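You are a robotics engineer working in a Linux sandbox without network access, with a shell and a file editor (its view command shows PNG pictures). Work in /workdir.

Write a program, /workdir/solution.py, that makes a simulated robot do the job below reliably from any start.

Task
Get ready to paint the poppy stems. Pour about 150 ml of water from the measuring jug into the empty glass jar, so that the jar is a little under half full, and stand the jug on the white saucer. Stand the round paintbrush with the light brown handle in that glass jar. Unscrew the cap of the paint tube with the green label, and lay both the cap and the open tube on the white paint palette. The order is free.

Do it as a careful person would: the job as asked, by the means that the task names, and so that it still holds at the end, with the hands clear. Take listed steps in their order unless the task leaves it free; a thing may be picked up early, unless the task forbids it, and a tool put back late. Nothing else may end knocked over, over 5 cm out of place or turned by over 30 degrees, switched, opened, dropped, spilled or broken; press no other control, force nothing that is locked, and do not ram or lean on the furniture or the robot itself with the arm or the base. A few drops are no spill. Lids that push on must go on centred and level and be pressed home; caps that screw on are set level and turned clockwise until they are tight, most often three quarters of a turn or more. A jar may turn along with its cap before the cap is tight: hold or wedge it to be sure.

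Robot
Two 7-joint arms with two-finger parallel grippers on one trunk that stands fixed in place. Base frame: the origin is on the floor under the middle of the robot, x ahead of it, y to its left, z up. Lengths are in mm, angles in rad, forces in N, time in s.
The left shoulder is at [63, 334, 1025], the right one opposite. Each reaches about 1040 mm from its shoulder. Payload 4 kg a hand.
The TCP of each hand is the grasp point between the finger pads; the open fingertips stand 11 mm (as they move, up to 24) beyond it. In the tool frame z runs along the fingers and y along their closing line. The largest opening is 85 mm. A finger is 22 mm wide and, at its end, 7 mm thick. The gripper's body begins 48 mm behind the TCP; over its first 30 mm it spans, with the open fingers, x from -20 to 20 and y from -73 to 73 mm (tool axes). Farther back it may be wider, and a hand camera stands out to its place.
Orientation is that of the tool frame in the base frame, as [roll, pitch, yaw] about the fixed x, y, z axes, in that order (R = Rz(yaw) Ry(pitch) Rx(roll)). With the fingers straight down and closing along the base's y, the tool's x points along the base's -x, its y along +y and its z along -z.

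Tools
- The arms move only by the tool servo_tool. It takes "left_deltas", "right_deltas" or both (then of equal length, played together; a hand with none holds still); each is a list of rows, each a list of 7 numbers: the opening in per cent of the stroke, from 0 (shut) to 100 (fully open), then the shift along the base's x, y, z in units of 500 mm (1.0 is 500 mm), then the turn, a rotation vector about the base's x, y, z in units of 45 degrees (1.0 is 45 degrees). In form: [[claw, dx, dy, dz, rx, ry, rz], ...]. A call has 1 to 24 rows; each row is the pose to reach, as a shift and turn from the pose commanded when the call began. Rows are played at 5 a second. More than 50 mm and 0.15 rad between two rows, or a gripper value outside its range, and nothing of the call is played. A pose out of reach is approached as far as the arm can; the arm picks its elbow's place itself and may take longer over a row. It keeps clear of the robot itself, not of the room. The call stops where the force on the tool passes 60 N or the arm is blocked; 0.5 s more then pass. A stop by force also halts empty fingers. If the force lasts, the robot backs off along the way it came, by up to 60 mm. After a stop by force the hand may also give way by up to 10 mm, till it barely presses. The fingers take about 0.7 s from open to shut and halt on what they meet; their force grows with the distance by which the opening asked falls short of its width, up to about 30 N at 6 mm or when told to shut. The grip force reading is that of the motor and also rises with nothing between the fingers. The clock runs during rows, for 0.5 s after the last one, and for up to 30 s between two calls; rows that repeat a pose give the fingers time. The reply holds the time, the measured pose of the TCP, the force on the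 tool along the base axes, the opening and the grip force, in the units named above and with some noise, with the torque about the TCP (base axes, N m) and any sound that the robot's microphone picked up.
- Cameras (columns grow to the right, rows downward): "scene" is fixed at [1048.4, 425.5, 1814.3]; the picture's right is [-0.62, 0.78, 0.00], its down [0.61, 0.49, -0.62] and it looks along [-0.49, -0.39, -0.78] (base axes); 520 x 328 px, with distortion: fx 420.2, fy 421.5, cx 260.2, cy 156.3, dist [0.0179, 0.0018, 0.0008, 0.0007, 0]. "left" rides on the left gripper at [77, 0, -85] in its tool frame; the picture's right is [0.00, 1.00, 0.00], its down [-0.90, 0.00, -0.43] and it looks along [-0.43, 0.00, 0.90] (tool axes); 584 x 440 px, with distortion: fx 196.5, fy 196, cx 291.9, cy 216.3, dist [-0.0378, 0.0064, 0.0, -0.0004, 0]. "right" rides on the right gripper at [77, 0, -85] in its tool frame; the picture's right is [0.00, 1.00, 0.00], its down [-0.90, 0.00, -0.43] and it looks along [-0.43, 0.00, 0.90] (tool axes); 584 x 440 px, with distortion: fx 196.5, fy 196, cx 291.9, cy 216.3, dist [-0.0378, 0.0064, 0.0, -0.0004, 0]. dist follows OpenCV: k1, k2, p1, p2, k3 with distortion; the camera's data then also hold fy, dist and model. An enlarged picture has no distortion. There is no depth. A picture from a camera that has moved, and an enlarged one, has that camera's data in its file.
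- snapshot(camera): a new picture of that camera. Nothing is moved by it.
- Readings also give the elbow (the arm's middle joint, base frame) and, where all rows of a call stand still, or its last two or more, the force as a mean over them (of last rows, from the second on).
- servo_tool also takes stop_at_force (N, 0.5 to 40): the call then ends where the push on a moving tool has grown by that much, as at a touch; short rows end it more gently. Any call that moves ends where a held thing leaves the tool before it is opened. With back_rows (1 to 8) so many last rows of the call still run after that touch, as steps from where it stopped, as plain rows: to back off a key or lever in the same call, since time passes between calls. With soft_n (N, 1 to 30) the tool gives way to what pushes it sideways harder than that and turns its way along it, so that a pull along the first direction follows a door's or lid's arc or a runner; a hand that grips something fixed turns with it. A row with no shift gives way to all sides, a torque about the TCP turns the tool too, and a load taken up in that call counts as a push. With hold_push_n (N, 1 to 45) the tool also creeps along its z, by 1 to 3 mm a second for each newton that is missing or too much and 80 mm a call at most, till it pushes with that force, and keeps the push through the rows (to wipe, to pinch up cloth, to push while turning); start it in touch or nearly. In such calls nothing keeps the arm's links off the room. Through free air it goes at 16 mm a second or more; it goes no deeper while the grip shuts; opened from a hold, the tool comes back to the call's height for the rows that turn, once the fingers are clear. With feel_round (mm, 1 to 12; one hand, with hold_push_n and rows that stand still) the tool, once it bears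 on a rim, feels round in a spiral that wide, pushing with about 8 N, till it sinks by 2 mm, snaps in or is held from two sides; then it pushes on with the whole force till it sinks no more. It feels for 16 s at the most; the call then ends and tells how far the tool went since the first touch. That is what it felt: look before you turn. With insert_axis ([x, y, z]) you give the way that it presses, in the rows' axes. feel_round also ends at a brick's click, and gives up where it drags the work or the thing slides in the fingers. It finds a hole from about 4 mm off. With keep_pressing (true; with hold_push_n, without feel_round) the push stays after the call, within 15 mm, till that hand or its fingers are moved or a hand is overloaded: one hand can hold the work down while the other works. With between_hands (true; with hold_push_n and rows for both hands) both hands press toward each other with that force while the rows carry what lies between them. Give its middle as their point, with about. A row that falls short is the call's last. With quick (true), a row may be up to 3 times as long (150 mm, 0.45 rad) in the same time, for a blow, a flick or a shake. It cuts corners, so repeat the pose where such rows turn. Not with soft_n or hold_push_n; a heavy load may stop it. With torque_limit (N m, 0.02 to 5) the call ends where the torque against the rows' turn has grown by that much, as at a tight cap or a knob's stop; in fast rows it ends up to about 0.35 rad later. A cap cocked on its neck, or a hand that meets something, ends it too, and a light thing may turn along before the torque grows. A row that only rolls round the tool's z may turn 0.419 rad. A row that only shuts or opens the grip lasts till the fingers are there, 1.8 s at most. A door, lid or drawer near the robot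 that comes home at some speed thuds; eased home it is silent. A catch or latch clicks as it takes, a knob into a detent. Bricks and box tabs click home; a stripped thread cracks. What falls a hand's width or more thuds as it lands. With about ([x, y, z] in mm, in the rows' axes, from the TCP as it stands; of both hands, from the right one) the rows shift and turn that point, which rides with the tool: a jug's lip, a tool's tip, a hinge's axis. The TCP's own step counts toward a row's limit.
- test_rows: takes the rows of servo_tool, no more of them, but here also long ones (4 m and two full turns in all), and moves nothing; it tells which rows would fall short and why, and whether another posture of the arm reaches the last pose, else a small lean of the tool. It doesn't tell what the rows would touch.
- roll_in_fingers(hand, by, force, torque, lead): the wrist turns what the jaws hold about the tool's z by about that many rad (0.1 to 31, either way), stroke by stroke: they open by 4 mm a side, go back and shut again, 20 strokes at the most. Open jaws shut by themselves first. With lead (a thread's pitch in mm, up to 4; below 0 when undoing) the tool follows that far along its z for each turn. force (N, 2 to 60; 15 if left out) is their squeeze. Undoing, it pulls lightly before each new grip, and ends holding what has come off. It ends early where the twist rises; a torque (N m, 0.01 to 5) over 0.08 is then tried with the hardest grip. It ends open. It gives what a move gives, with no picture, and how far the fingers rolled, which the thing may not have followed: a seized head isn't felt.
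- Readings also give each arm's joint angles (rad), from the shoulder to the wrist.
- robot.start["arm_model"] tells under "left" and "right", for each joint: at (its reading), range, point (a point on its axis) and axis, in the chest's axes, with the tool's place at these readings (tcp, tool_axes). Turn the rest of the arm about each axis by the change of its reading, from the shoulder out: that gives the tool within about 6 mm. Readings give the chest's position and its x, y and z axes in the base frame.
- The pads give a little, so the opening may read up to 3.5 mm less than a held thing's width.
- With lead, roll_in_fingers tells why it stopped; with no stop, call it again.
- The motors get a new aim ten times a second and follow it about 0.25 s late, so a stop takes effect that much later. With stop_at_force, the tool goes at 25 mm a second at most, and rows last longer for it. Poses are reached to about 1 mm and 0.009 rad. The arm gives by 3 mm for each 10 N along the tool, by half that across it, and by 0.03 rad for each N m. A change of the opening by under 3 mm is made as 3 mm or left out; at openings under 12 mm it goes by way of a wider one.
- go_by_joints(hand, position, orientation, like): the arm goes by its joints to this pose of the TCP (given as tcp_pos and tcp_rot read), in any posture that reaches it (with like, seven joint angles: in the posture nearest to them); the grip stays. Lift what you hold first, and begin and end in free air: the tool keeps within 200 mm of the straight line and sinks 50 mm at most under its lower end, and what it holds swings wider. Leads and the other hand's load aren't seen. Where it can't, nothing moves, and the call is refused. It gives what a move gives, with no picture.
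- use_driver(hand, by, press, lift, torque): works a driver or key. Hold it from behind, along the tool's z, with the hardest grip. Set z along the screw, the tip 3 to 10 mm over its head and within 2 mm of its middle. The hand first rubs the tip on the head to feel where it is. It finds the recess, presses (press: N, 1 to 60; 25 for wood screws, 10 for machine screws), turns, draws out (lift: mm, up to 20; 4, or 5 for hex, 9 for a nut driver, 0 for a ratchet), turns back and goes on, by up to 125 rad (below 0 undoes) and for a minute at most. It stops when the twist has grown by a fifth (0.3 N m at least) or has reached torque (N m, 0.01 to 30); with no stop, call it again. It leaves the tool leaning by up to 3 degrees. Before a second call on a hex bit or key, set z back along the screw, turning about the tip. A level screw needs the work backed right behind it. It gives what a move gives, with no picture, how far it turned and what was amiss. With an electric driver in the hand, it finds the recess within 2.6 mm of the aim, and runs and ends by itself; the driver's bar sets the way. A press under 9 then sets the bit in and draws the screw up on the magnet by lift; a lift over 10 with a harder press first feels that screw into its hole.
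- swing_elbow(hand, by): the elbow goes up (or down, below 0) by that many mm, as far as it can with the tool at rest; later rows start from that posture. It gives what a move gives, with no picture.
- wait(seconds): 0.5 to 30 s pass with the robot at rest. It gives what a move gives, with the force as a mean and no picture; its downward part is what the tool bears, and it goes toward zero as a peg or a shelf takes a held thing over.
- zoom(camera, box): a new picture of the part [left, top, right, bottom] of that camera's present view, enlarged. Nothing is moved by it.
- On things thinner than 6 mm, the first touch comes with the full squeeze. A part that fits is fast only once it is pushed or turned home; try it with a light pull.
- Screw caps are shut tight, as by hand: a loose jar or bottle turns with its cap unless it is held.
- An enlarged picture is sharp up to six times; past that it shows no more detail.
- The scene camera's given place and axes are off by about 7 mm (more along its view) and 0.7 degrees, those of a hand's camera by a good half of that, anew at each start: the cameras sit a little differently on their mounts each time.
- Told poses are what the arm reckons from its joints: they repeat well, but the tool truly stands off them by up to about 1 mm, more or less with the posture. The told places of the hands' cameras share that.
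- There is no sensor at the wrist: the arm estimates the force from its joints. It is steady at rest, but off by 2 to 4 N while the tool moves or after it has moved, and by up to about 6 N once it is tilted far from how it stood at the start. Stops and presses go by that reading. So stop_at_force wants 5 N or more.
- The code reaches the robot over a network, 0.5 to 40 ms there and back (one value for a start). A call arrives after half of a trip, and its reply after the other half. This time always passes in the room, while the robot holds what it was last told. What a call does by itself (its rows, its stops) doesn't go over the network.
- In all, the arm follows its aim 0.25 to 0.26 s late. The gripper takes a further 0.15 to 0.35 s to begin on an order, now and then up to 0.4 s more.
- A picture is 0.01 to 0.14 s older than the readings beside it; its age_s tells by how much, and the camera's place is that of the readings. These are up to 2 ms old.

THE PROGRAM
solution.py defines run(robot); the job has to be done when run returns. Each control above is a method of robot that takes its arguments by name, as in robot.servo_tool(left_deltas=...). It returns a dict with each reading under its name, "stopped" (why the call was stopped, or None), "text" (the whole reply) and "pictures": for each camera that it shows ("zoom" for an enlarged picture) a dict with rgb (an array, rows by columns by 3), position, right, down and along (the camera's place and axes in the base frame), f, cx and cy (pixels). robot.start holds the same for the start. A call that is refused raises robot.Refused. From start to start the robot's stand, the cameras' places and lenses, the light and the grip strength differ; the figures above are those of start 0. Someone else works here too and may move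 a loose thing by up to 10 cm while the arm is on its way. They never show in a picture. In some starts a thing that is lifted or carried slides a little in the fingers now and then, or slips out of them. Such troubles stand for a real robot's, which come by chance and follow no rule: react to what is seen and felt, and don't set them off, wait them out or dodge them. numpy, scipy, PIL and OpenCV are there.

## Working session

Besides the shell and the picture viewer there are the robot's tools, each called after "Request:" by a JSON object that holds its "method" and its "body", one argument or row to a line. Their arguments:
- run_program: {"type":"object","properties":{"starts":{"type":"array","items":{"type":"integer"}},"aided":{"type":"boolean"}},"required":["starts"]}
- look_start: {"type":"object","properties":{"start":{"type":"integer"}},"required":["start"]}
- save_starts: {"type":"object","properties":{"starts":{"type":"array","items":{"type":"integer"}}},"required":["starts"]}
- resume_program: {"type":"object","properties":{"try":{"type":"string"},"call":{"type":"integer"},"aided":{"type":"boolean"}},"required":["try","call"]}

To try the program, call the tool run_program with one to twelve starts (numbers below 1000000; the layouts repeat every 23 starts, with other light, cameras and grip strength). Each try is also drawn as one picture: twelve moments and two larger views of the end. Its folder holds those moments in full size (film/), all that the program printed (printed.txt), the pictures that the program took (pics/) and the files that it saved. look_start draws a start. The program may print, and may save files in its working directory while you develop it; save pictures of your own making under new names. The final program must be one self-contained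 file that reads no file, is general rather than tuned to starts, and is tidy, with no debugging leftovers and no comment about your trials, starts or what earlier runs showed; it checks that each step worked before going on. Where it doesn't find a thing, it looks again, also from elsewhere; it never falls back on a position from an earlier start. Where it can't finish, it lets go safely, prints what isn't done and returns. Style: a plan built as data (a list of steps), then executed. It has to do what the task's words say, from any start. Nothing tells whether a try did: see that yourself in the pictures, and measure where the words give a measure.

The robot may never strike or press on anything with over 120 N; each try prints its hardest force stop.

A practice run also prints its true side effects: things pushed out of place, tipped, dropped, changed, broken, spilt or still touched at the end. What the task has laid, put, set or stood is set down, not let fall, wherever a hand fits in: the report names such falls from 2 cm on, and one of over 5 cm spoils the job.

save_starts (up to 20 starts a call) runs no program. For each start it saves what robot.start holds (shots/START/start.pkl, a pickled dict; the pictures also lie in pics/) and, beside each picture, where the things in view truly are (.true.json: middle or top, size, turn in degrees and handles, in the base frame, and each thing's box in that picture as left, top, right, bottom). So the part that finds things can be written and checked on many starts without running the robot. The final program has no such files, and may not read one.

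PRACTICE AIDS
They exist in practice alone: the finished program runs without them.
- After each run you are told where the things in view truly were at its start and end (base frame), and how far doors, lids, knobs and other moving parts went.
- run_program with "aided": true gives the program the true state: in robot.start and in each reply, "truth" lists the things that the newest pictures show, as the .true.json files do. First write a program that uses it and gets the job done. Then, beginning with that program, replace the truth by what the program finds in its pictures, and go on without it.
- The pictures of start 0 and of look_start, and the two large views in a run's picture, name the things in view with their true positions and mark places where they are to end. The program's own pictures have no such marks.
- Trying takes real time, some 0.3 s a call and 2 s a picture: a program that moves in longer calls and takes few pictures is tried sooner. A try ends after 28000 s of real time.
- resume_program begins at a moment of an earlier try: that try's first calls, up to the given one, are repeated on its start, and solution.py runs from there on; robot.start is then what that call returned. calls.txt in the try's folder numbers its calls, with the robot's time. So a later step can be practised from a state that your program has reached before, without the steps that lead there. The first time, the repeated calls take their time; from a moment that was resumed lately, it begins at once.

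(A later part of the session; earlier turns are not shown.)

```bash
cd /workdir; wc -l src/*; cat src/a_geometry.py src/b_view.py
```

```text
   95 src/a_geometry.py
   41 src/b_view.py
  305 src/c_shapes.py
   82 src/d_calib.py
  240 src/e_robot.py
  145 src/f_studio.py
  166 src/g_water.py
  103 src/h_tube.py
   77 src/i_brush.py
   60 src/j_plan.py
 1314 total
"""Get ready to paint: fill the jar, stand the jug and the brush, open the green tube.

Lengths are in mm, angles in degrees (joint angles in rad), volumes in ml.
A pose is a 4 x 4 matrix; unless said otherwise it is given in the base frame.
"""
from dataclasses import dataclass
from typing import Callable

import cv2
import numpy as np
from scipy.optimize import brentq, least_squares
from scipy.spatial.transform import Rotation


class Failed(Exception):
    """A step did not work; the text says what was seen or felt."""


# ---------------------------------------------------------------- geometry

X, Y, Z = np.eye(3)


def unit(v):
    return np.asarray(v, float) / np.linalg.norm(v)


def heading(angle):
    a = np.radians(angle)
    return np.stack([np.cos(a), np.sin(a), 0 * a], -1)


def azimuth(v):
    return np.degrees(np.arctan2(v[1], v[0]))


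def pose(position=(0, 0, 0), axes=np.eye(3)):
    position, axes = np.asarray(position, float), np.asarray(axes, float)
    out = np.zeros(np.broadcast_shapes(position.shape[:-1], axes.shape[:-2]) + (4, 4))
    out[..., :3, :3], out[..., :3, 3], out[..., 3, 3] = axes, position, 1
    return out


def turn(vector):
    return pose(axes=Rotation.from_rotvec(vector, degrees=True).as_matrix())


def nudge(change):
    """The pose for a shift (three numbers) and a turn (three more)."""
    return pose(change[..., :3]) @ turn(change[..., 3:6])


def frame(position, z, x):
    """The pose with this z axis whose x axis points as nearly as it can along x."""
    z = unit(z)
    x = unit(x - z * np.dot(x, z))
    return pose(position, np.column_stack([x, np.cross(z, x), z]))


def place(p):
    return p[..., :3, 3]


def yaw(p):
    return azimuth(p[:3, 0])


def levelled(p, height):
    """The pose brought to this height, with its z axis upright."""
    return pose(np.r_[place(p)[:2], height]) @ turn(yaw(p) * Z)


def carry(p, points):
    return np.asarray(points, float) @ np.swapaxes(p[..., :3, :3], -1, -2) + (
        place(p)[..., None, :] if p.ndim > 2 else place(p))


def difference(a, b):
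    """The shift and the rotation vector, in base axes, that lead from pose a to pose b."""
    spin = Rotation.from_matrix(b[:3, :3] @ a[:3, :3].T).as_rotvec(degrees=True)
    return place(b) - place(a), spin


def apart(a, b):
    """The horizontal distance between two points."""
    return float(np.hypot(*(np.asarray(a) - b)[:2]))


def hand_down(position, camera_side, lean=0, toward=0):
    """A tool pose with the fingers down, or leaning so that they point toward an azimuth."""
    down = frame((0, 0, 0), -Z, heading(camera_side))
    return pose(position) @ turn(lean * heading(toward - 90)) @ down


inverse = np.linalg.inv


# ---------------------------------------------------------------- pictures

# The channels of View.image (lighter, redder, yellower) are logarithms of the colours,
# so their differences don't depend on light or colour cast.
CHANNELS = np.array([[1 / 3, 1 / 3, 1 / 3], [1, -1, 0], [0.5, 0.5, -1]], np.float32)


class View:
    """A picture without distortion, and the pose of the hand whose camera took it."""

    def __init__(self, picture, tool, mount_error):
        colours = np.log(picture["rgb"].astype(np.float32) + 12) @ CHANNELS.T
        self.image = cv2.GaussianBlur(colours, (0, 0), 1.0)
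        self.focal, self.centre = picture["f"], np.array([picture["cx"], picture["cy"]])
        axes = np.column_stack([picture[k] for k in ("right", "down", "along")])
        self.tool, self.mount = tool, inverse(tool) @ pose(picture["position"], axes)
        self.correct(mount_error)

    def correct(self, mount_error):
        self.camera = self.tool @ self.mount @ nudge(mount_error)

    def project(self, points):
        local = (points - place(self.camera)) @ self.camera[:3, :3]
        return self.centre + self.focal * local[..., :2] / np.maximum(local[..., 2:], 1)

    def rays(self, pixels):
        local = np.c_[(pixels - self.centre) / self.focal, np.ones(len(pixels))]
        return local @ self.camera[:3, :3].T / np.linalg.norm(local, axis=1, keepdims=True)

    def sample(self, points):
        """The colours at a 2-D array of points; NaN where a point is out of the picture."""
        pixels = self.project(points).clip(-9, 9999).astype(np.float32)
        return cv2.remap(self.image, pixels, None, cv2.INTER_LINEAR, borderValue=(np.nan,) * 3)


def grid(centre, half, step):
    """A level square of points; x grows along its rows and y down its columns."""
    steps = np.arange(-half, half, step)
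    return centre + steps[None, :, None] * X + steps[:, None, None] * Y
```

```bash
cd /workdir; cat src/c_shapes.py
```

```text
# ---------------------------------------------------------------- what the things look like

# The colour step (lighter, redder, yellower) from the outside of an edge to its inside.
ANY = (0, 0, 0)
DARK = (-1.0, 0, 0)
WHITE = (0.15, 0, 0)
GREY = (0, 0.05, -0.08)
WATER = (-0.15, -0.08, -0.06)
GREEN = (-0.6, -0.42, 0.42)
BROWN = (-0.33, 0.25, 0.35)


def agreement(across, along, expected):
    """How well the colour steps across and along edges agree with the expected ones: -1 to 1."""
    weights = np.array([1, 2, 2], np.float32)
    across, along, expected = (np.asarray(c, np.float32) * weights for c in (across, along, expected))
    dot = lambda a, b: np.einsum("...k,...k", a, b)
    size, clutter, wanted = (np.sqrt(dot(c, c)) for c in (across, along, expected))
    right = dot(across, expected) / np.maximum(wanted, 1e-6)
    wrong = np.sqrt(abs(size ** 2 - right ** 2))
    coloured = (right - 0.5 * wrong) / (size + 0.25 * wanted + 1e-6)
    plain = (size - clutter) / (size + clutter + 0.04)
    return np.nan_to_num(np.where(wanted > 0, coloured, plain))


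def edge(start, end, count, expected=ANY, depth=9):
    """Samples of an edge that has its inside on the left, seen from above, and is so deep."""
    along = unit(np.subtract(end, start))
    return [(p, unit(np.cross(along, Z)), along, expected, depth) for p in np.linspace(start, end, count)]


def ridge(start, end, count):
    """Samples of a thin bright line."""
    return edge(start, end, count, WHITE, 0) + edge(end, start, count, WHITE, 0)


def circle(radius, z, count, expected=ANY, depth=9, outward=1):
    return [(radius * h + z * Z, h * outward, np.cross(Z, h), expected, depth)
            for h in heading(np.linspace(0, 360, count, endpoint=False))]


def arc(radius, z, middle, half, count, expected=ANY):
    return [(radius * h + z * Z, h, np.cross(Z, h), expected, 9)
            for h in heading(middle + np.linspace(-half, half, count))]


def moved(samples, by):
    axes = by[:3, :3]
    return [(carry(by, point), axes @ outward, axes @ along, *rest) for point, outward, along, *rest in samples]


def mirrored(samples):
    return samples + moved(samples, np.diag([1, -1, 1, 1]))


class Shape:
    """A thing's edges, in a frame that has z up from its support and x along its length."""

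    def __init__(self, samples, marks=(), step=2, turn_step=360, least=0.4, lift=0, distance=310):
        self.points, self.outward, self.along, self.expected, self.depth = map(np.array, zip(*samples, *marks))
        self.marks = slice(-len(marks), None)   # the edges that tell it from things like it
        self.step, self.turn_step = step, turn_step
        self.least = least                      # the score from which it counts as seen
        self.lift = lift                        # how high above the table it may lie
        self.distance = distance                # from how high above the table it is seen best

    def agreements(self, view, poses, reach=0.0):
        distance = np.linalg.norm(carry(poses[0], self.points[0]) - place(view.camera))
        reach = max(reach, 1.8 * distance / view.focal)
        inside = self.points - self.outward * np.minimum(self.depth, reach)[:, None]
        outside = self.points + self.outward * reach
        sideways = self.along * reach
        a, b, c, d = (view.sample(carry(poses, points))
                      for points in (inside, outside, self.points + sideways, self.points - sideways))
        return agreement(a - b, c - d, self.expected)

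    def score(self, view, at):
        """How surely the view shows the shape at this pose; what is out of view counts as 0."""
        agreements = self.agreements(view, at[None])[0]
        return float(min(agreements.mean(), agreements[self.marks].mean()))

    def best(self, view, poses, reach):
        return poses[self.agreements(view, poses, reach).mean(1).argmax()]

    def spread(self, shift, lift=0):
        """Room for a fit of the shape lying level: this far sideways, and a turn to match."""
        return shift, shift, lift, 0, 0, self.turn_step % 360 * shift / 4


JAR_HEIGHT, JAR_MOUTH, JAR_RADIUS = 105, 32, 38
JUG_HEIGHT, JUG_RADIUS, JUG_SPOUT = 145, 59.7, 71
SAUCER_FLOOR, PALETTE_FLOOR = 9, 10
TUBE_AXIS, TUBE_CAP = 8, 37.5
BRUSH_AXIS, BRUSH_HALF = 3.5, 82


def jug_inside(height):
    return 47.6 + 0.0615 * height


def jug_rim(expected=ANY, angles=np.r_[4:41:4.5, 52:161:12]):
    radius = lambda a: JUG_RADIUS + np.interp(a, [0, 6, 12, 20, 30, 42], [11.3, 10.5, 8.3, 5, 2, 0])
    at = lambda a: radius(a) * heading(a) + JUG_HEIGHT * Z
    return mirrored([edge(at(a), at(a + 0.5), 1, expected)[0] for a in angles])


def jug_handle(expected=ANY):
    return mirrored(edge((-63, 10.4, 140), (-90, 10.4, 138), 10, expected)
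                    + edge((-94.5, 7, 134), (-94.5, 2, 134), 3, expected))


def jug_shape(level):
    return Shape(jug_rim() + jug_handle() + circle(jug_inside(level), level, 24, WATER),
                 step=2.5, turn_step=10, least=0.3, distance=380)


def jug_from_handle(level):
    """The jug as the hand over its handle sees it: only the far side of the water shows."""
    return Shape(jug_rim() + arc(jug_inside(level), level, 42, 82, 34, WATER), least=0.35)


def jug_from(camera):
    """The jug's outline as the camera at this point, on the hand that holds it, sees it."""
    radius = lambda z: jug_inside(z) + 2
    middle, half = azimuth(camera), np.degrees(np.arccos(radius(camera[2]) / apart(camera, Z)))
    walls = [(radius(z) * h + z * Z, h, unit(0.0615 * h + Z), ANY, 9)
             for h in heading([middle - half, middle + half]) for z in np.linspace(10, 125, 8)]
    handle = edge((-65, 10, 138), (-86, 10, 137), 5) + edge((-65, -10.4, 128), (-84, -10.4, 128), 5)
    return Shape(arc(radius(0), 1, middle, half, 8) + walls + handle + jug_rim())


def saucer_from(camera):
    """The part of the saucer that the jug over it doesn't hide from this point."""
    return Shape(arc(74.5, 20, azimuth(camera), 70, 30, WHITE))


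def jar_from(camera):
    """The jar's rim as a dark line, seen at a slant from this point."""
    return Shape([(point, side * unit(np.cross(along, point - camera)), along, DARK, 0)
                  for point, _, along, *_ in circle(33.5, JAR_HEIGHT - 1.5, 32) for side in (-4.5, 4.5)], least=0.6)


def brush_from(side):
    """The round brush as it is seen from this side."""
    outline = (edge((36, 3.3, 0), (-27, 3.1, 0), 10, BROWN, 3) + edge((-32, 2.9, 0), (-64, 2.1, 0), 4, ANY, 2)
               + edge((78.4, 0.9, 0), (69.4, 3.1, 0), 4, DARK, 1.5) + edge((64.6, 1.5, 2.5), (64.6, 0.4, 2.5), 2, DARK))
    marks = (edge((-69, 2, 0), (-80, 1.6, 0), 3, BROWN, 1.7) + edge((-28.3, 1, 2.8), (-28.3, 0.3, 2.8), 2, BROWN)
             + edge((-66.1, 0.2, 2), (-66.1, 0.6, 2), 2, BROWN))
    roll = pose(BRUSH_AXIS * Z) @ turn((azimuth(side[1:]) - 90) * X)
    return Shape(moved(mirrored(outline), roll), moved(mirrored(marks), roll), turn_step=3, lift=18)


JUG_TOP = Shape(sum((jug_rim(colour, np.r_[2:180:4]) + jug_handle(colour) for colour in (ANY, GREY)), []))
JAR = Shape(circle(35, JAR_HEIGHT, 24, DARK, 1.5) + circle(32, JAR_HEIGHT, 24, DARK, 1.5, -1), distance=360)
SAUCER = Shape(circle(74.5, 20, 60, WHITE) + circle(30.5, 9, 16), step=2.5)
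TUBE_BODY = edge((27, 8.6, 8), (-36, 12.2, 5), 8) + edge((-38, 9, 5), (-38, 3, 5), 2)
TUBE_BAND = mirrored(edge((-16, 1, 10), (-16, 9, 8), 4, GREEN, 1.5) + edge((-19, 9, 8), (-19, 1, 10), 4, GREEN, 1.5))
TUBE = Shape(mirrored(TUBE_BODY + edge((41, 6.2, 9), (34, 6.2, 9), 3) + edge((43, 1.5, 10), (43, 4, 10), 2)),
             TUBE_BAND, turn_step=10, lift=18)
OPEN_TUBE = Shape(mirrored(TUBE_BODY + edge((37.5, 3.4, 9), (33, 3.4, 9), 2, depth=3)),
                  TUBE_BAND, turn_step=10, lift=18)
BRUSH = brush_from(Z)
TUBE_END = Shape(moved(circle(6.1, 43, 32), frame(9 * Z, X, Y)))
CAP = Shape(circle(6.1, 10, 32), step=1, least=0.55, lift=12, distance=250)
PALETTE = Shape(
    mirrored(edge((105, 162, 21), (-100, 162, 21), 8) + edge((-116, 145, 21), (-116, 10, 21), 6)
             + ridge((109, 10, 21), (109, 150, 21), 4) + ridge((100, 119, 21), (-68, 119, 21), 5)
             + ridge((-73, 112, 21), (-73, 12, 21), 4) + ridge((100, 0, 21), (-100, 0, 21), 4)
             + sum((ridge((-105, y, 21), (-82, y, 21), 2) for y in (34, 68, 102)), [])),
    step=3, turn_step=2, least=0.25, distance=410)


def search(view, shape, table, keep=4):
    """Rough poses at which the view may show the shape standing on the table."""
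    ray = view.rays(np.array(view.image.shape[1::-1])[None] / 2)[0]
    height = view.camera[2, 3] - table
    centre = place(view.camera) + ray * height / max(-ray[2], 0.5)
    margin = int(np.linalg.norm(shape.points[:, :2], axis=1).max() / shape.step) + 2
    half = min(420, 0.65 * height * view.image.shape[1] / view.focal)
    points = grid(np.r_[centre[:2], table + shape.lift / 2], half + margin * shape.step, shape.step)
    layers, responses = {}, {}

    def response(z, expected, depth, direction):
        key = z, expected, depth, direction
        if z not in layers:
            layers[z] = view.sample(points + z * Z)
        if key not in responses:
            shifts = heading(direction + np.array([0, 180, 90, 270])) * [[0.8 if depth else 0], [1], [1], [1]]
            a, b, c, d = (cv2.warpAffine(layers[z], np.c_[np.eye(2), shift[:2]], points.shape[:2])
                          for shift in shifts)
            responses[key] = agreement(a - b, c - d, expected)
        return responses[key]

    size = len(points) - 2 * margin
    best, best_angle = np.full((size, size), -np.inf, np.float32), np.zeros((size, size))
    for angle in range(0, 360, shape.turn_step):
        total = np.zeros_like(best)
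        for point, outward, expected, depth in zip(carry(turn(angle * Z), shape.points),
                                                   shape.outward, shape.expected, shape.depth):
            x, y = margin + np.round(point[:2] / shape.step).astype(int)
            direction = round((azimuth(outward) + angle) / 30) % 12 * 30
            total += response(round(point[2] / 7) * 7, tuple(expected), depth > 0, direction)[y:y + size, x:x + size]
        best_angle[total > best] = angle
        best = np.maximum(best, total)
    found = []
    for _ in range(keep):
        y, x = np.unravel_index(best.argmax(), best.shape)
        found.append(pose(points[y + margin, x + margin]) @ turn(best_angle[y, x] * Z))
        cv2.circle(best, (int(x), int(y)), int(20 / shape.step), -1e9, -1)
    return found


def maximise(objective, spread, rounds=16, tries=300):
    """Cross-entropy search about zero; the objective is told how coarsely to look, in mm."""
    random = np.random.default_rng(0)
    mean, cover = np.zeros(len(spread)), np.diag(np.square(spread, dtype=float))
    for k in range(rounds):
        changes = random.multivariate_normal(mean, cover, tries, method="eigh")
        elite = changes[np.argsort(-objective(changes, 3 * 0.75 ** k))[:tries // 10]]
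        mean, cover = elite.mean(0), 0.4 * cover + 0.6 * np.cov(elite.T)
    return mean


def fit(sightings, guess, spread, about=None, **effort):
    """The pose near the guess at which each (view, shape) agrees best; the spread is in the frame "about"."""
    about = guess if about is None else about
    changed = lambda changes: about @ nudge(changes) @ (inverse(about) @ guess)

    def objective(changes, reach):
        poses = changed(changes)
        return sum(shape.agreements(view, poses, reach).mean(1) for view, shape in sightings)
    return changed(maximise(objective, spread, **effort))


def seen(shape, view, guess, share=1.0):
    """The pose near the guess at which the view shows the shape, or None."""
    found = fit([(view, shape)], guess, shape.spread(4, shape.lift / 4))
    return found if shape.score(view, found) >= shape.least * share else None


def locate(views, shape, table):
    """Candidates for where the shape stands, the likeliest first."""
    scored = []
    for view in views:
        for guess in search(view, shape, table):
            guess = fit([(view, shape)], guess, shape.spread(3), rounds=7, tries=100)
            if shape.score(view, guess) > shape.least / 2:
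                guess = fit([(other, shape) for other in views], guess, shape.spread(3, shape.lift / 3), tries=120)
                scores = sorted(shape.score(other, guess) for other in views)
                scored.append((np.mean(scores[-3:]), guess))
    return sorted(scored, key=lambda pair: -pair[0])


# ---------------------------------------------------------------- water

JAR_INSIDE, JAR_FLOOR = 35, 3


def jar_volume(level):
    return max(0.0, np.pi * JAR_INSIDE ** 2 * (level - JAR_FLOOR) / 1000)


def jug_volume(level):
    heights = np.linspace(2.5, level, 50)
    return float(np.mean(np.pi * jug_inside(heights) ** 2) * (level - 2.5) / 1000)


def retained(tilt):
    """How much water the jug holds at this tilt."""
    heights = np.linspace(2.5, JUG_HEIGHT, 200)
    radii = jug_inside(heights)
    shore = np.clip((63 - (JUG_HEIGHT - heights) / np.tan(np.radians(tilt))) / radii, -1, 1)
    areas = radii ** 2 * (np.arccos(shore) - shore * np.sqrt(1 - shore ** 2))
    return float(areas.mean() * (JUG_HEIGHT - 2.5) / 1000)


def tilt_to_retain(volume):
    return brentq(lambda tilt: retained(tilt) - np.clip(volume, 10, 1000), 10, 89)


def level_in_jug(volume):
    return brentq(lambda level: jug_volume(level) - max(volume, 0), 0, JUG_HEIGHT)


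def jug_level(view, jug):
    """The water's level in the jug, seen from above; the jug widens toward its rim."""
    disc = Shape(circle(50, 0, 72, WATER))
    tried = jug @ pose([(x, y, z) for z in np.arange(-5, 120, 1.5) for x in (-2, 0, 2) for y in (-2, 0, 2)])
    found = fit([(view, disc)], disc.best(view, tried, 0.8), disc.spread(0.5, 1.5))
    if disc.score(view, found) < disc.least:
        raise Failed("no water is seen in the jug")
    camera, seeming = view.camera[2, 3] - jug[2, 3], found[2, 3] - jug[2, 3]
    return brentq(lambda h: jug_inside(h) / (camera - h) - 50 / (camera - seeming), -50, 160)


def jar_level(view, jar):
    """The water's level in the jar, seen at a slant, or None. Only the near shore is not bent by the glass."""
    facing = azimuth(place(view.camera) - place(jar))
    shore = Shape(arc(JAR_INSIDE, 0, facing, 48, 33, WATER))
    levels = np.arange(JAR_FLOOR, 90, 0.5)
    scores = shore.agreements(view, pose(place(jar) + levels[:, None] * Z), 1.2).mean(1)
    scores = np.convolve(scores, np.ones(5) / 5, "same")
    return levels[scores.argmax()] if scores.max() > 0.22 else None
```

```bash
cd /workdir; cat src/d_calib.py src/e_robot.py
```

```text
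# ---------------------------------------------------------------- camera calibration

def match_texture(views, centre, step=0.9, patch=13, reach=26):
    """The pixels (marks x views x 2, NaN where unseen) of marks on and near the table top."""
    points = grid(centre, 270, step)
    edge = patch + reach
    maps, valid = [], []
    for view in views:
        grey = view.sample(points)[..., 0]
        seen = np.isfinite(grey)
        grey = np.where(seen, grey, np.nanmedian(grey))
        maps.append(cv2.GaussianBlur(grey, (0, 0), 0.8) - cv2.GaussianBlur(grey, (0, 0), 6))
        valid.append(cv2.erode(seen.astype(np.uint8), np.ones((31, 31))))
    shared = np.pad((np.sum(valid, 0) >= 3)[edge:-edge, edge:-edge], edge)
    marks = []
    for first, own in enumerate(maps):
        corners = cv2.goodFeaturesToTrack(own.clip(-0.15, 0.15), 120, 0.01, 16,
                                          mask=valid[first] * shared, blockSize=11)
        for x, y in [] if corners is None else corners[:, 0].astype(int):
            template = own[y - patch:y + patch + 1, x - patch:x + patch + 1]
            mark = np.full((len(views), 2), np.nan)
            for k, other in enumerate(maps):
                window = other[y - edge:y + edge + 1, x - edge:x + edge + 1]
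                shift = peak(cv2.matchTemplate(window, template, cv2.TM_CCOEFF_NORMED))
                if shift is not None and valid[k][y + int(shift[1]), x + int(shift[0])]:
                    mark[k] = views[k].project(points[y, x] + np.r_[shift * step, 0])
            if np.isfinite(mark[:, 0]).sum() >= 3:
                marks.append(mark)
    return np.array(marks).reshape(-1, len(views), 2)


def peak(match):
    """How far a clear, sharp peak lies from the middle of a correlation map, or None."""
    j, i = np.unravel_index(match.argmax(), match.shape)
    if match[j, i] < 0.8 or min(i, j) == 0 or max(i, j) == len(match) - 1:
        return None
    c = match[j - 1:j + 2, i - 1:i + 2]
    slope = np.array([c[1, 2] - c[1, 0], c[2, 1] - c[0, 1]]) / 2
    twist = (c[0, 0] + c[2, 2] - c[0, 2] - c[2, 0]) / 4
    bend = np.array([[c[1, 0] + c[1, 2] - 2 * c[1, 1], twist],
                     [twist, c[0, 1] + c[2, 1] - 2 * c[1, 1]]])
    if np.linalg.eigvalsh(bend)[1] > -0.01:
        return None
    return np.array([i, j]) - len(match) // 2 - np.linalg.solve(bend, slope)


def triangulate(views, marks):
    """Where the marks are, and by how much their rays miss them."""
    seen = np.isfinite(marks[..., 0])
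    rays = np.stack([v.rays(np.nan_to_num(marks[:, k])) for k, v in enumerate(views)], 1)
    origins = np.array([place(v.camera) for v in views])
    across = (np.eye(3) - rays[..., None] * rays[..., None, :]) * seen[..., None, None]
    points = np.linalg.solve(across.sum(1), np.einsum("nkij,kj->ni", across, origins)[..., None])[..., 0]
    misses = np.einsum("nkij,nkj->nki", across, points[:, None] - origins)
    return points, misses.reshape(len(marks), -1)


def calibrate(views, centre):
    """How the camera that took these views truly sits on its hand, and the table's height."""
    marks = match_texture(views, centre)
    if len(marks) < 30:
        raise Failed("too little of the table is in view")

    def misses(error):
        for view in views:
            view.correct(error)
        return triangulate(views, marks)[1]

    error = np.zeros(6)
    for scale in (4, 2, 1, 0.5, 0.4, 0.4):
        weights = 1 / np.hypot(1, np.linalg.norm(misses(error), axis=1, keepdims=True) / scale) ** 2
        error = least_squares(lambda e: np.r_[(misses(e) * weights).ravel(), e * np.repeat([0.02, 0.1], 3)],
                              error, max_nfev=3).x
    good = np.linalg.norm(misses(error), axis=1) < 1.2
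    if good.sum() < 20:
        raise Failed("the views of the table don't agree")
    heights = np.sort(triangulate(views, marks)[0][good, 2])
    crowd = (abs(heights[:, None] - heights) < 1.5).sum(1)
    lowest = heights[crowd >= crowd.max() / 3][0]
    return error, float(np.median(heights[abs(heights - lowest - 1) < 2.5]))


# ---------------------------------------------------------------- the robot

STROKE = 85          # the largest opening
FINGERTIPS = 23      # beyond the TCP, with the fingers nearly shut
ROW_TIME = 0.2


class Arm:
    """The kinematics of one arm."""

    def __init__(self, start, side):
        model = start["arm_model"][side]
        chest = pose(start["chest position"], np.transpose(start["chest axes"]))
        self.zero, self.limits = np.array(model["at"]), np.array(model["range"])
        self.points = carry(chest, model["point"])
        self.axes = np.array([unit(chest[:3, :3] @ axis) for axis in model["axis"]])
        self.tool = chest @ frame(model["tcp"], model["tool_axes"][2], np.array(model["tool_axes"][0]))
        self.shoulder = self.points[1]

    def forward(self, joints):
        """The tool's pose, and a point and the direction of each joint's axis."""
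        total, points, axes = np.eye(4), [], []
        for point, axis, angle in zip(self.points, self.axes, joints - self.zero):
            points.append(carry(total, point))
            axes.append(total[:3, :3] @ axis)
            spin = cv2.Rodrigues(axis * angle)[0]
            total = total @ pose(point - spin @ point, spin)
        return total @ self.tool, np.array(points), np.array(axes)

    def solve(self, target, like):
        joints = like
        for _ in range(40):
            tool, points, axes = self.forward(joints)
            shift, spin = difference(tool, target)
            error = np.r_[shift / 300, np.radians(spin)]
            jacobian = np.vstack([np.cross(axes, place(tool) - points).T / 300, axes.T])
            back = jacobian.T @ inverse(jacobian @ jacobian.T + 1e-4 * np.eye(6))
            change = back @ error + 0.3 * (np.eye(7) - back @ jacobian) @ (like - joints)
            joints = np.clip(joints + change / max(1, abs(change).max() / 0.4), *self.limits.T)
        return joints if np.linalg.norm(error) < 0.005 else None

    def postures(self, target, now):
        """Joint angles that reach the target, the most comfortable first, with their costs."""
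        wrist = place(target) - 310 * target[:3, 2] - self.shoulder
        found = []
        for roll, spin in ((0, 0), (0, 2.4), (1.3, 0), (1.3, 2.4), (1.3, -2.4),
                           (0, -2.4), (-1.3, 0), (-1.3, -2.4), (-1.3, 2.4)):
            joints = self.solve(target, np.array([-np.radians(azimuth(wrist)), 0.6, 0, 1.2, roll, 1.3, spin]))
            if joints is not None:
                room = np.minimum(joints - self.limits[:, 0], self.limits[:, 1] - joints)
                elbow_out = abs(self.forward(joints)[1][3, 1]) - abs(self.shoulder[1])
                cost = (8 * np.sum(np.maximum(0, 0.5 - room) ** 2) + 0.05 * np.sum((joints - now) ** 2)
                        + 0.5 * joints[2] ** 2 + 0.1 * joints[4] ** 2 + 0.1 * max(0, elbow_out - 95))
                found.append((cost, joints))
        return sorted(found, key=lambda pair: pair[0])


class Link:
    """The robot and its newest readings."""

    def __init__(self, robot):
        self.robot, self.readings = robot, robot.start

    def call(self, name, **arguments):
        try:
            reply = getattr(self.robot, name)(**arguments)
        except self.robot.Refused as refusal:
            raise Failed(f"{name} was refused: {refusal}") from refusal
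        if "left_tcp_pos" in reply:
            self.readings = reply
        return reply


class Hand:
    """One arm with its gripper and its camera."""

    def __init__(self, link, side):
        self.link, self.side = link, side
        self.arm = Arm(link.robot.start, side)
        self.mount_error = np.zeros(6)
        self.lens = View(link.robot.start["pictures"][side], self.pose, self.mount_error)
        self.opening = STROKE
        self.load = None      # the thing that it holds
        self.hold = None      # the pose of that in the tool's frame
        self.taken = None     # that pose when it was taken
        self.width = None     # the gap that it left between the fingers
        self.secure = False   # and whether it is known to sit well

    def reading(self, name):
        return self.link.readings[f"{self.side}_{name}"]

    @property
    def pose(self):
        return pose(self.reading("tcp_pos"), Rotation.from_euler("xyz", self.reading("tcp_rot")).as_matrix())

    @property
    def camera(self):
        return self.pose @ self.lens.mount

    @property
    def gap(self):
        return self.reading("finger_gap")

    @property
    def squeeze(self):
        return self.reading("finger_force")

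    def postures(self, target):
        return self.arm.postures(target, np.array(self.reading("joint angles")))

    def servo(self, poses, touch=None, dips=0):
        """Play one row for each pose, its opening lessened by its dip. Tells whether it ended in a touch."""
        aims = list(zip(poses, np.broadcast_to(self.opening - np.array(dips), len(poses))))
        options = {"stop_at_force": touch} if touch else {}
        origin = self.pose
        while aims:
            part, aims = aims[:24], aims[24:]
            changes = ((opening, *difference(origin, target)) for target, opening in part)
            rows = [np.r_[100 * opening / STROKE, shift / 500, spin / 45].tolist() for opening, shift, spin in changes]
            stopped = self.link.call("servo_tool", **{f"{self.side}_deltas": rows}, **options)["stopped"]
            if stopped and touch and "as much as was asked" in stopped:
                return True
            if stopped:
                raise Failed(stopped.split(";")[0])
            origin = part[-1][0]
        return False

    def move(self, target, speed=150, spin_speed=30, touch=None):
        """Go straight to the target. Tells whether the move ended in a touch."""
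        origin = self.pose
        shift, spin = difference(origin, target)
        rows = int(max(np.linalg.norm(shift) / speed, np.linalg.norm(spin) / spin_speed) / ROW_TIME) + 1
        shares = np.r_[np.arange(1, rows + 1) / rows, 1]
        return self.servo([pose(place(origin) + s * shift) @ turn(s * spin) @ pose(axes=origin[:3, :3])
                           for s in shares], touch)

    def shift(self, by, **options):
        return self.move(pose(by) @ self.pose, **options)

    def swing(self, target):
        """Go to the target by the joints; both ends have to lie in free air."""
        trouble = Failed(f"the {self.side} arm can't reach {place(target).round()}")
        angles = Rotation.from_matrix(target[:3, :3]).as_euler("xyz")
        for _, joints in self.postures(target)[:3]:
            try:
                reply = self.link.call("go_by_joints", hand=self.side, position=place(target).tolist(),
                                       orientation=angles.tolist(), like=joints.tolist())
            except Failed as refusal:
                trouble = refusal
                continue
            if reply["stopped"]:
                raise Failed(reply["stopped"].split(";")[0])
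            return
        raise trouble

    def grip(self, opening):
        self.opening = float(np.clip(opening, 0, STROKE))
        self.servo([self.pose] * 4)

    def pinch(self, width, lightest, firmest):
        """Close on a soft thing with a light squeeze.

        An opening that stays under the thing's width is followed up with more force, so the
        fingers dip under it only for a moment, while the hand comes down its last millimetres.
        """
        grasp, dip = self.pose, 1.5
        for _ in range(10):
            self.opening = width + 6
            self.servo([pose(4 * Z) @ grasp] * 3)
            self.opening = width
            self.servo([pose(rise * Z) @ grasp for rise in (3, 2, 1, 0)], dips=(dip, dip, 0, 0))
            self.opening = self.gap
            if lightest <= self.squeeze <= firmest:
                return
            dip = np.clip(dip + (0.4 if self.squeeze < lightest else -0.4), 1, 3)
        raise Failed(f"no light grip came about: {self.squeeze} N at {self.gap} mm")

    def take(self, thing, hold):
        self.load, self.hold, self.taken, self.width, self.secure = thing, hold, hold, self.gap, True

    def has(self, thing):
        return self.load is thing and self.secure

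    def holds(self):
        return self.load is not None and self.gap > max(self.width - 5, self.width / 2) and self.squeeze > 0.9

    def check_load(self):
        if not self.holds():
            raise Failed(f"the {self.load.name} did not stay in the fingers")

    @property
    def held(self):
        return self.pose @ self.hold

    def follow(self, sightings, spread, slides=(0,)):
        """See how the load sits between the pads now; the fits begin at these slides down them."""
        self.check_load()
        score = lambda p: np.mean([shape.score(view, p) for view, shape in sightings])
        down = np.cross(self.pose[:3, 1], unit(np.cross(self.pose[:3, 1], Z)))
        found = max((fit(sightings, pose(slide * down) @ self.pose @ self.taken, spread, self.pose @ pose(12 * Z))
                     for slide in slides), key=score)
        if any(shape.score(view, found) < shape.least / 2 for view, shape in sightings):
            self.secure = False
            raise Failed(f"the {self.load.name} is not seen in the fingers")
        if score(found) > score(self.held) + 0.05:
            self.hold = inverse(self.pose) @ found

    def release(self, opening, support):
        """Let go of the load, which stands on something at this height."""
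        self.load.at, self.load = levelled(self.held, support), None
        self.grip(opening)

    def look(self, point=None, span=None):
        """A picture of what lies clear of the fingers, or of a span about a point."""
        size = np.array(self.lens.image.shape[1::-1])
        if point is None:
            corner, extent = size * [0.2, 0], size * [0.6, 0.57]
        else:
            local = carry(inverse(self.camera), point)
            depth = max(local[2], 30)
            extent = size * np.clip(span * self.lens.focal / depth / size[0], 1 / 6, 1)
            corner = np.clip(self.lens.centre + self.lens.focal * local[:2] / depth - extent / 2, 0, size - extent)
        box = np.floor(np.r_[corner, corner + extent]).tolist()
        return View(self.link.call("zoom", camera=self.side, box=box)["pictures"]["zoom"], self.pose, self.mount_error)

    def picture(self, shape, at):
        """A picture of the place where the shape is thought to be."""
        middle = shape.points[:, 2].max() / 2 * Z
        return self.look(carry(at, middle), 3 * np.linalg.norm(shape.points - middle, axis=1).max() + 50)

    def seen_from(self, at):
        """Where the camera is in the frame of a thing at this pose."""
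        return carry(inverse(at), place(self.camera))

    def facing(self, point, distance, camera_side, lean=0, toward=0):
        """The tool's pose that puts the camera at this distance from the point, along the fingers."""
        tool = hand_down((0, 0, 0), camera_side, lean, toward)
        return pose(point - carry(tool, place(self.lens.mount) + distance * Z)) @ tool
```

```bash
cd /workdir; cat src/f_studio.py src/g_water.py
```

```text
# ---------------------------------------------------------------- finding and carrying

DESK_HEIGHT = 750     # only to aim the first pictures; the table's height is then measured
HEADROOM = 215        # the height over the table at which a hand clears everything
# The survey of each hand: (ahead, sideways) of its shoulder, camera side, lean, lean toward.
SURVEYS = {
    "right": [(640, 0, 0, 0, 0), (560, 80, 90, 25, -90), (460, 60, 165, 0, 0),
              (560, 130, -90, 20, -20), (580, 270, 0, 0, 0)],
    "left": [(560, 0, 0, 0, 0), (500, -80, -90, 25, 90), (410, -60, 165, 0, 0), (500, -130, 90, 25, 0)],
}


@dataclass(eq=False)
class Thing:
    name: str
    shape: Shape                  # what it looks like now
    at: np.ndarray = None         # where it was last seen or let go


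class Studio:
    """The two hands, the things of the task, and how much water is where."""

    def __init__(self, robot):
        self.link = Link(robot)
        self.left, self.right = Hand(self.link, "left"), Hand(self.link, "right")
        self.table, self.surveys = DESK_HEIGHT, 0
        self.jug, self.jar = Thing("measuring jug", jug_shape(46)), Thing("glass jar", JAR)
        self.saucer, self.palette = Thing("saucer", SAUCER), Thing("palette", PALETTE)
        self.tube, self.cap = Thing("paint tube", TUBE), Thing("cap", CAP)
        self.brush = Thing("paintbrush", BRUSH)
        self.in_jug, self.in_jar = None, 0.0

    def travel(self, hand, target, hanging=0):
        """Rise, swing over everything and come down to the target."""
        raised = lambda p: pose(max(0, self.table + HEADROOM + hanging - p[2, 3]) * Z) @ p
        shift, spin = difference(hand.pose, target)
        if np.linalg.norm(shift) < 1.5 and np.linalg.norm(spin) < 1:
            return
        if hand.pose[2, 3] < raised(hand.pose)[2, 3] - 5:
            hand.move(raised(hand.pose))
        hand.swing(raised(target))
        if target[2, 3] < hand.pose[2, 3] - 2:
            hand.move(target, speed=120)

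    def rest(self, hand):
        """Take the hand out of the other's way; one that holds the jug is never swung."""
        outward = np.sign(hand.arm.shoulder[1])
        if hand.load is not self.jug:
            self.travel(hand, hand_down(hand.arm.shoulder + (380, 30 + 70 * outward, 75), 60 + 60 * outward))

    def survey(self, hand):
        """Views of this hand's half of the table from several sides, and the middle of that."""
        self.rest(self.left if hand is self.right else self.right)
        offset = 20 * (self.surveys > 1) * heading(135 * self.surveys)
        self.surveys += 1
        views, aims = [], []
        for ahead, sideways, *attitude in SURVEYS[hand.side]:
            aims.append(np.r_[hand.arm.shoulder[:2] + (ahead, sideways), self.table] + offset)
            self.travel(hand, hand.facing(aims[-1], 425, *attitude))
            views.append(hand.look())
        return views, np.mean(aims, 0)

    def above(self, hand, point, distance=300):
        """Bring the camera over the point, leaning only as far as the arm's reach demands."""
        outward = azimuth(point - hand.arm.shoulder)
        for lean in (0, 15, 30, 45):
            target = hand.facing(point, distance, outward, lean, outward)
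            if any(cost < 2 for cost, _ in hand.postures(target)):
                break
        self.travel(hand, target)

    def guesses(self, thing, hand):
        """Where to look for a thing: where it was, then round there, then all over the table."""
        def likely(views):
            found = locate(views, thing.shape, self.table)
            return [guess for score, guess in found[:2] if score > thing.shape.least / 2]

        if thing.at is not None:
            yield thing.at
            self.above(hand, place(thing.at), 420)
            yield from likely([hand.look(place(thing.at), 520)])
        yield from likely(self.survey(hand)[0])

    def find(self, thing, hand):
        """Look at the thing from close above, note where it is and return that view."""
        for guess in self.guesses(thing, hand):
            self.above(hand, place(guess), thing.shape.distance)
            view = hand.picture(thing.shape, guess)
            found = seen(thing.shape, view, guess)
            if found is not None:
                thing.at = found
                return view
        raise Failed(f"the {thing.name} was not found")

    def still_there(self, thing, hand, looks=None, share=0.7, within=5):
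        """Whether the hand, from where it is, sees the thing where it was."""
        found = seen(looks or thing.shape, hand.picture(thing.shape, thing.at), thing.at, share)
        return found is not None and apart(place(found), place(thing.at)) < within

    def feel_down(self, hand, thing, grasp):
        """Lower the open fingers round a flat thing, and ease off if they touch its support."""
        target = thing.at @ grasp
        if hand.move(pose(7 * Z) @ target, speed=25, touch=7):
            raise Failed(f"a finger came down on something beside the {thing.name}")
        if hand.move(pose(-10 * Z) @ target, speed=10, touch=6):
            hand.shift(1.2 * Z)
            thing.at = hand.pose @ inverse(grasp)
        else:
            hand.move(target)

    def reach_for(self, thing, hand, grasp, opening, standoff, looks=None):
        """Bring the open fingers over the thing, make sure that it is still there, and return the grasp."""
        hand.grip(opening)
        target = thing.at @ grasp
        self.travel(hand, pose(standoff * Z) @ target)
        if not self.still_there(thing, hand, looks):
            raise Failed(f"the {thing.name} is no longer where it was")
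        hand.move(pose(35 * Z) @ target, speed=80)
        return target

    def lift(self, hand, thing, height):
        """Take the gripped thing up, and make sure that it came along."""
        hand.take(thing, inverse(hand.pose) @ thing.at)
        hand.shift(height * Z, speed=45)
        hand.check_load()

    def recover(self):
        """After a failed step: note what has left the fingers, and open those that are down and hold nothing."""
        for hand in (self.left, self.right):
            thing = hand.load
            if thing is not None and not hand.holds():
                thing.at, hand.load = levelled(hand.held, self.table + thing.shape.lift / 2), None
            if hand.load is None and hand.pose[2, 3] < self.table + HEADROOM:
                hand.grip(max(hand.opening, hand.gap + 16 * (hand.squeeze > 0.9)))

    def set_down(self, hand, drop, support, opening):
        """Lower the load by about this drop, till it or the fingertips bear on the support; let go and rise."""
        hand.check_load()
        if not hand.shift(-(drop + 12) * Z, speed=12, touch=7):
            raise Failed(f"no support was felt under the {hand.load.name}")
        hand.shift(0.7 * Z)
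        hand.release(opening, support)
        hand.shift(80 * Z, speed=80)


# ---------------------------------------------------------------- the steps: looking round

def look_round(studio):
    views = {}
    for hand in (studio.left, studio.right):
        views[hand], middle = studio.survey(hand)
        hand.mount_error, table = calibrate(views[hand], middle)
    studio.table = table
    for thing in (studio.jug, studio.jar, studio.saucer, studio.tube, studio.brush, studio.palette):
        hand = studio.left if thing is studio.palette else studio.right
        for score, guess in locate(views[hand], thing.shape, table)[:1]:
            if score > thing.shape.least / 2:
                thing.at = guess


def find_saucer(studio):
    studio.find(studio.saucer, studio.right)


# ---------------------------------------------------------------- the steps: water

WANTED = 150
POUR_TOWARD, WATCH_TOWARD = 100, -35
CARRY_HEIGHT = 36
# One finger goes inside the jug's wall, the other outside its handle.
JUG_GRASP, JUG_GAP = hand_down((-77.5, 0, 112), -90), 49


def take_jug(studio):
    hand, jug = studio.right, studio.jug
    if hand.has(jug):
        return
    put_back(studio, hand)
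    studio.rest(studio.left)
    studio.find(studio.jar, hand)
    view = studio.find(jug, hand)
    jug.at = JUG_TOP.best(view, jug.at @ turn(np.arange(0, 360, 1.5)[:, None] * Z), 2)
    if studio.in_jug is None:
        studio.in_jug = jug_volume(jug_level(view, jug.at))
    level = level_in_jug(studio.in_jug)
    jug.shape = jug_shape(level)
    jug.at = fit([(view, jug.shape)], jug.at, jug.shape.spread(1.5))
    grasp = studio.reach_for(jug, hand, JUG_GRASP, 66, 110, jug_from_handle(level))
    if hand.move(grasp, speed=25, touch=10):
        raise Failed("a finger met the jug's rim")
    hand.grip(0)
    if abs(hand.gap - JUG_GAP) > 3:
        raise Failed(f"the fingers closed to {hand.gap} mm, not on the jug's wall and handle")
    studio.lift(hand, jug, CARRY_HEIGHT)
    follow_jug(hand)


def follow_jug(hand):
    """See how the jug hangs in the fingers; if it hangs low and could be set down, it has to be taken anew."""
    view = hand.look(carry(hand.held, JUG_HEIGHT * Z), 400)
    hand.follow([(view, jug_from(hand.seen_from(hand.held)))], (1.5, 1, 4, 1.5, 1.5, 1), slides=(0, 10, 20, 30))
    if inverse(hand.hold)[2, 3] > JUG_GRASP[2, 3] + 14 and hand.held[2, 2] > 0.95:
        hand.secure = False
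        raise Failed("the jug has slid down in the fingers")


def carry_jug(studio, goal):
    """Move the upright jug to the goal pose; it goes over the jar only if it can't pass it."""
    hand = studio.right
    start = hand.held
    shift, spin = difference(start, goal)
    shares = np.linspace(0, 1, int(max(np.linalg.norm(shift) / 14, np.linalg.norm(spin) / 4)) + 3)
    way = [pose(place(start) + s * shift) @ turn(s * spin) @ pose(axes=start[:3, :3])
           for s in shares ** 2 * (3 - 2 * shares)]
    room = min(apart(carry(jug, point), place(studio.jar.at)) - radius
               for jug in way for point, radius in ((0 * X, 54), (-90 * X, 15)))
    rise = (JAR_HEIGHT + 15 - CARRY_HEIGHT) * Z * (room < JAR_RADIUS + 5)
    if rise.any():
        hand.shift(rise, speed=60)
    hand.servo([pose(rise) @ jug @ inverse(hand.hold) for jug in way])
    hand.move(goal @ inverse(hand.hold), speed=60)
    hand.check_load()


def pouring(studio, tilt):
    """The jug's pose at this tilt: its lip comes over the jar's mouth and sinks as it tilts."""
    ahead = np.interp(tilt, [0, 30, 48], [-52, -30, -8])
    over = np.interp(tilt, [0, 30, 48, 60], [JUG_HEIGHT + CARRY_HEIGHT - JAR_HEIGHT, 47, 26, 18])
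    return (pose(place(studio.jar.at)) @ turn(POUR_TOWARD * Z) @ pose((ahead, 0, JAR_HEIGHT + over))
            @ turn(tilt * Y) @ pose((-JUG_SPOUT, 0, -JUG_HEIGHT)))


def tilt_jug(studio, end, speed):
    hand = studio.right
    start = np.degrees(np.arccos(min(1, hand.held[2, 2])))
    tilts = np.linspace(start, end, int(abs(end - start) / speed / ROW_TIME) + 2)[1:]
    hand.servo([pouring(studio, tilt) @ inverse(hand.hold) for tilt in tilts])


def watch_jar(studio, height=50, distance=260):
    """Put the left camera where it sees the jar from the side; tell whether the jar is still there."""
    hand = studio.left
    studio.travel(hand, hand.facing(place(studio.jar.at) + height * Z, distance, WATCH_TOWARD, 52, WATCH_TOWARD))
    return sees_jar(studio, hand)


def sees_jar(studio, hand):
    return studio.still_there(studio.jar, hand, jar_from(hand.seen_from(studio.jar.at)), within=7)


def bring_jug_to_jar(studio):
    if not watch_jar(studio):
        studio.find(studio.jar, studio.left)
    carry_jug(studio, pouring(studio, 0))
    if not watch_jar(studio):
        raise Failed("the jar is not seen in front of the jug")
    follow_jug(studio.right)


def pour(studio):
    """Pour in small portions, and read the level in the jar after each."""
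    jar, total = studio.jar, studio.in_jug + studio.in_jar
    kept = studio.in_jug + 40         # what the jug should hold after a portion; its fill is known only roughly
    try:
        tilt_jug(studio, tilt_to_retain(kept + 110), 10)
        for _ in range(10):
            view = studio.left.picture(JAR, jar.at)
            level = jar_level(view, jar.at)
            if level is None and total - kept > 90:
                raise Failed("no water is seen to arrive in the jar")
            studio.in_jar = jar_volume(level or 0)
            studio.in_jug = total - studio.in_jar
            if studio.in_jar > WANTED - 7:
                return
            if not watch_jar(studio):
                raise Failed("the jar is no longer under the jug's lip")
            follow_jug(studio.right)
            kept -= min(0.8 * (WANTED - studio.in_jar) + 2, 50)
            tilt = tilt_to_retain(kept)
            tilt_jug(studio, tilt, 3)
            studio.link.call("wait", seconds=2.5)
            tilt_jug(studio, tilt - 4, 4)
            studio.link.call("wait", seconds=1.5)
        raise Failed(f"the jar holds only {studio.in_jar:.0f} ml")
    finally:
        tilt_jug(studio, 0, 10)
        studio.jug.shape = jug_shape(level_in_jug(studio.in_jug))


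def stand_jug(studio):
    hand, saucer = studio.right, studio.saucer
    studio.rest(studio.left)
    follow_jug(hand)
    for toward in (-45, -25, -5):
        over = pose(place(saucer.at) + CARRY_HEIGHT * Z) @ turn(toward * Z)
        if hand.postures(over @ inverse(hand.hold)):
            break
    carry_jug(studio, over)
    if not studio.still_there(saucer, hand, saucer_from(hand.seen_from(saucer.at)), share=1, within=8):
        put_back(studio, hand)
        studio.find(saucer, hand)
        raise Failed("the saucer was not under the jug")
    studio.set_down(hand, CARRY_HEIGHT - SAUCER_FLOOR, studio.table + SAUCER_FLOOR, 66)


def check_jug(studio):
    studio.find(studio.jug, studio.right)
    if apart(place(studio.jug.at), place(studio.saucer.at)) > 15:
        raise Failed("the jug does not stand in the middle of the saucer")
```

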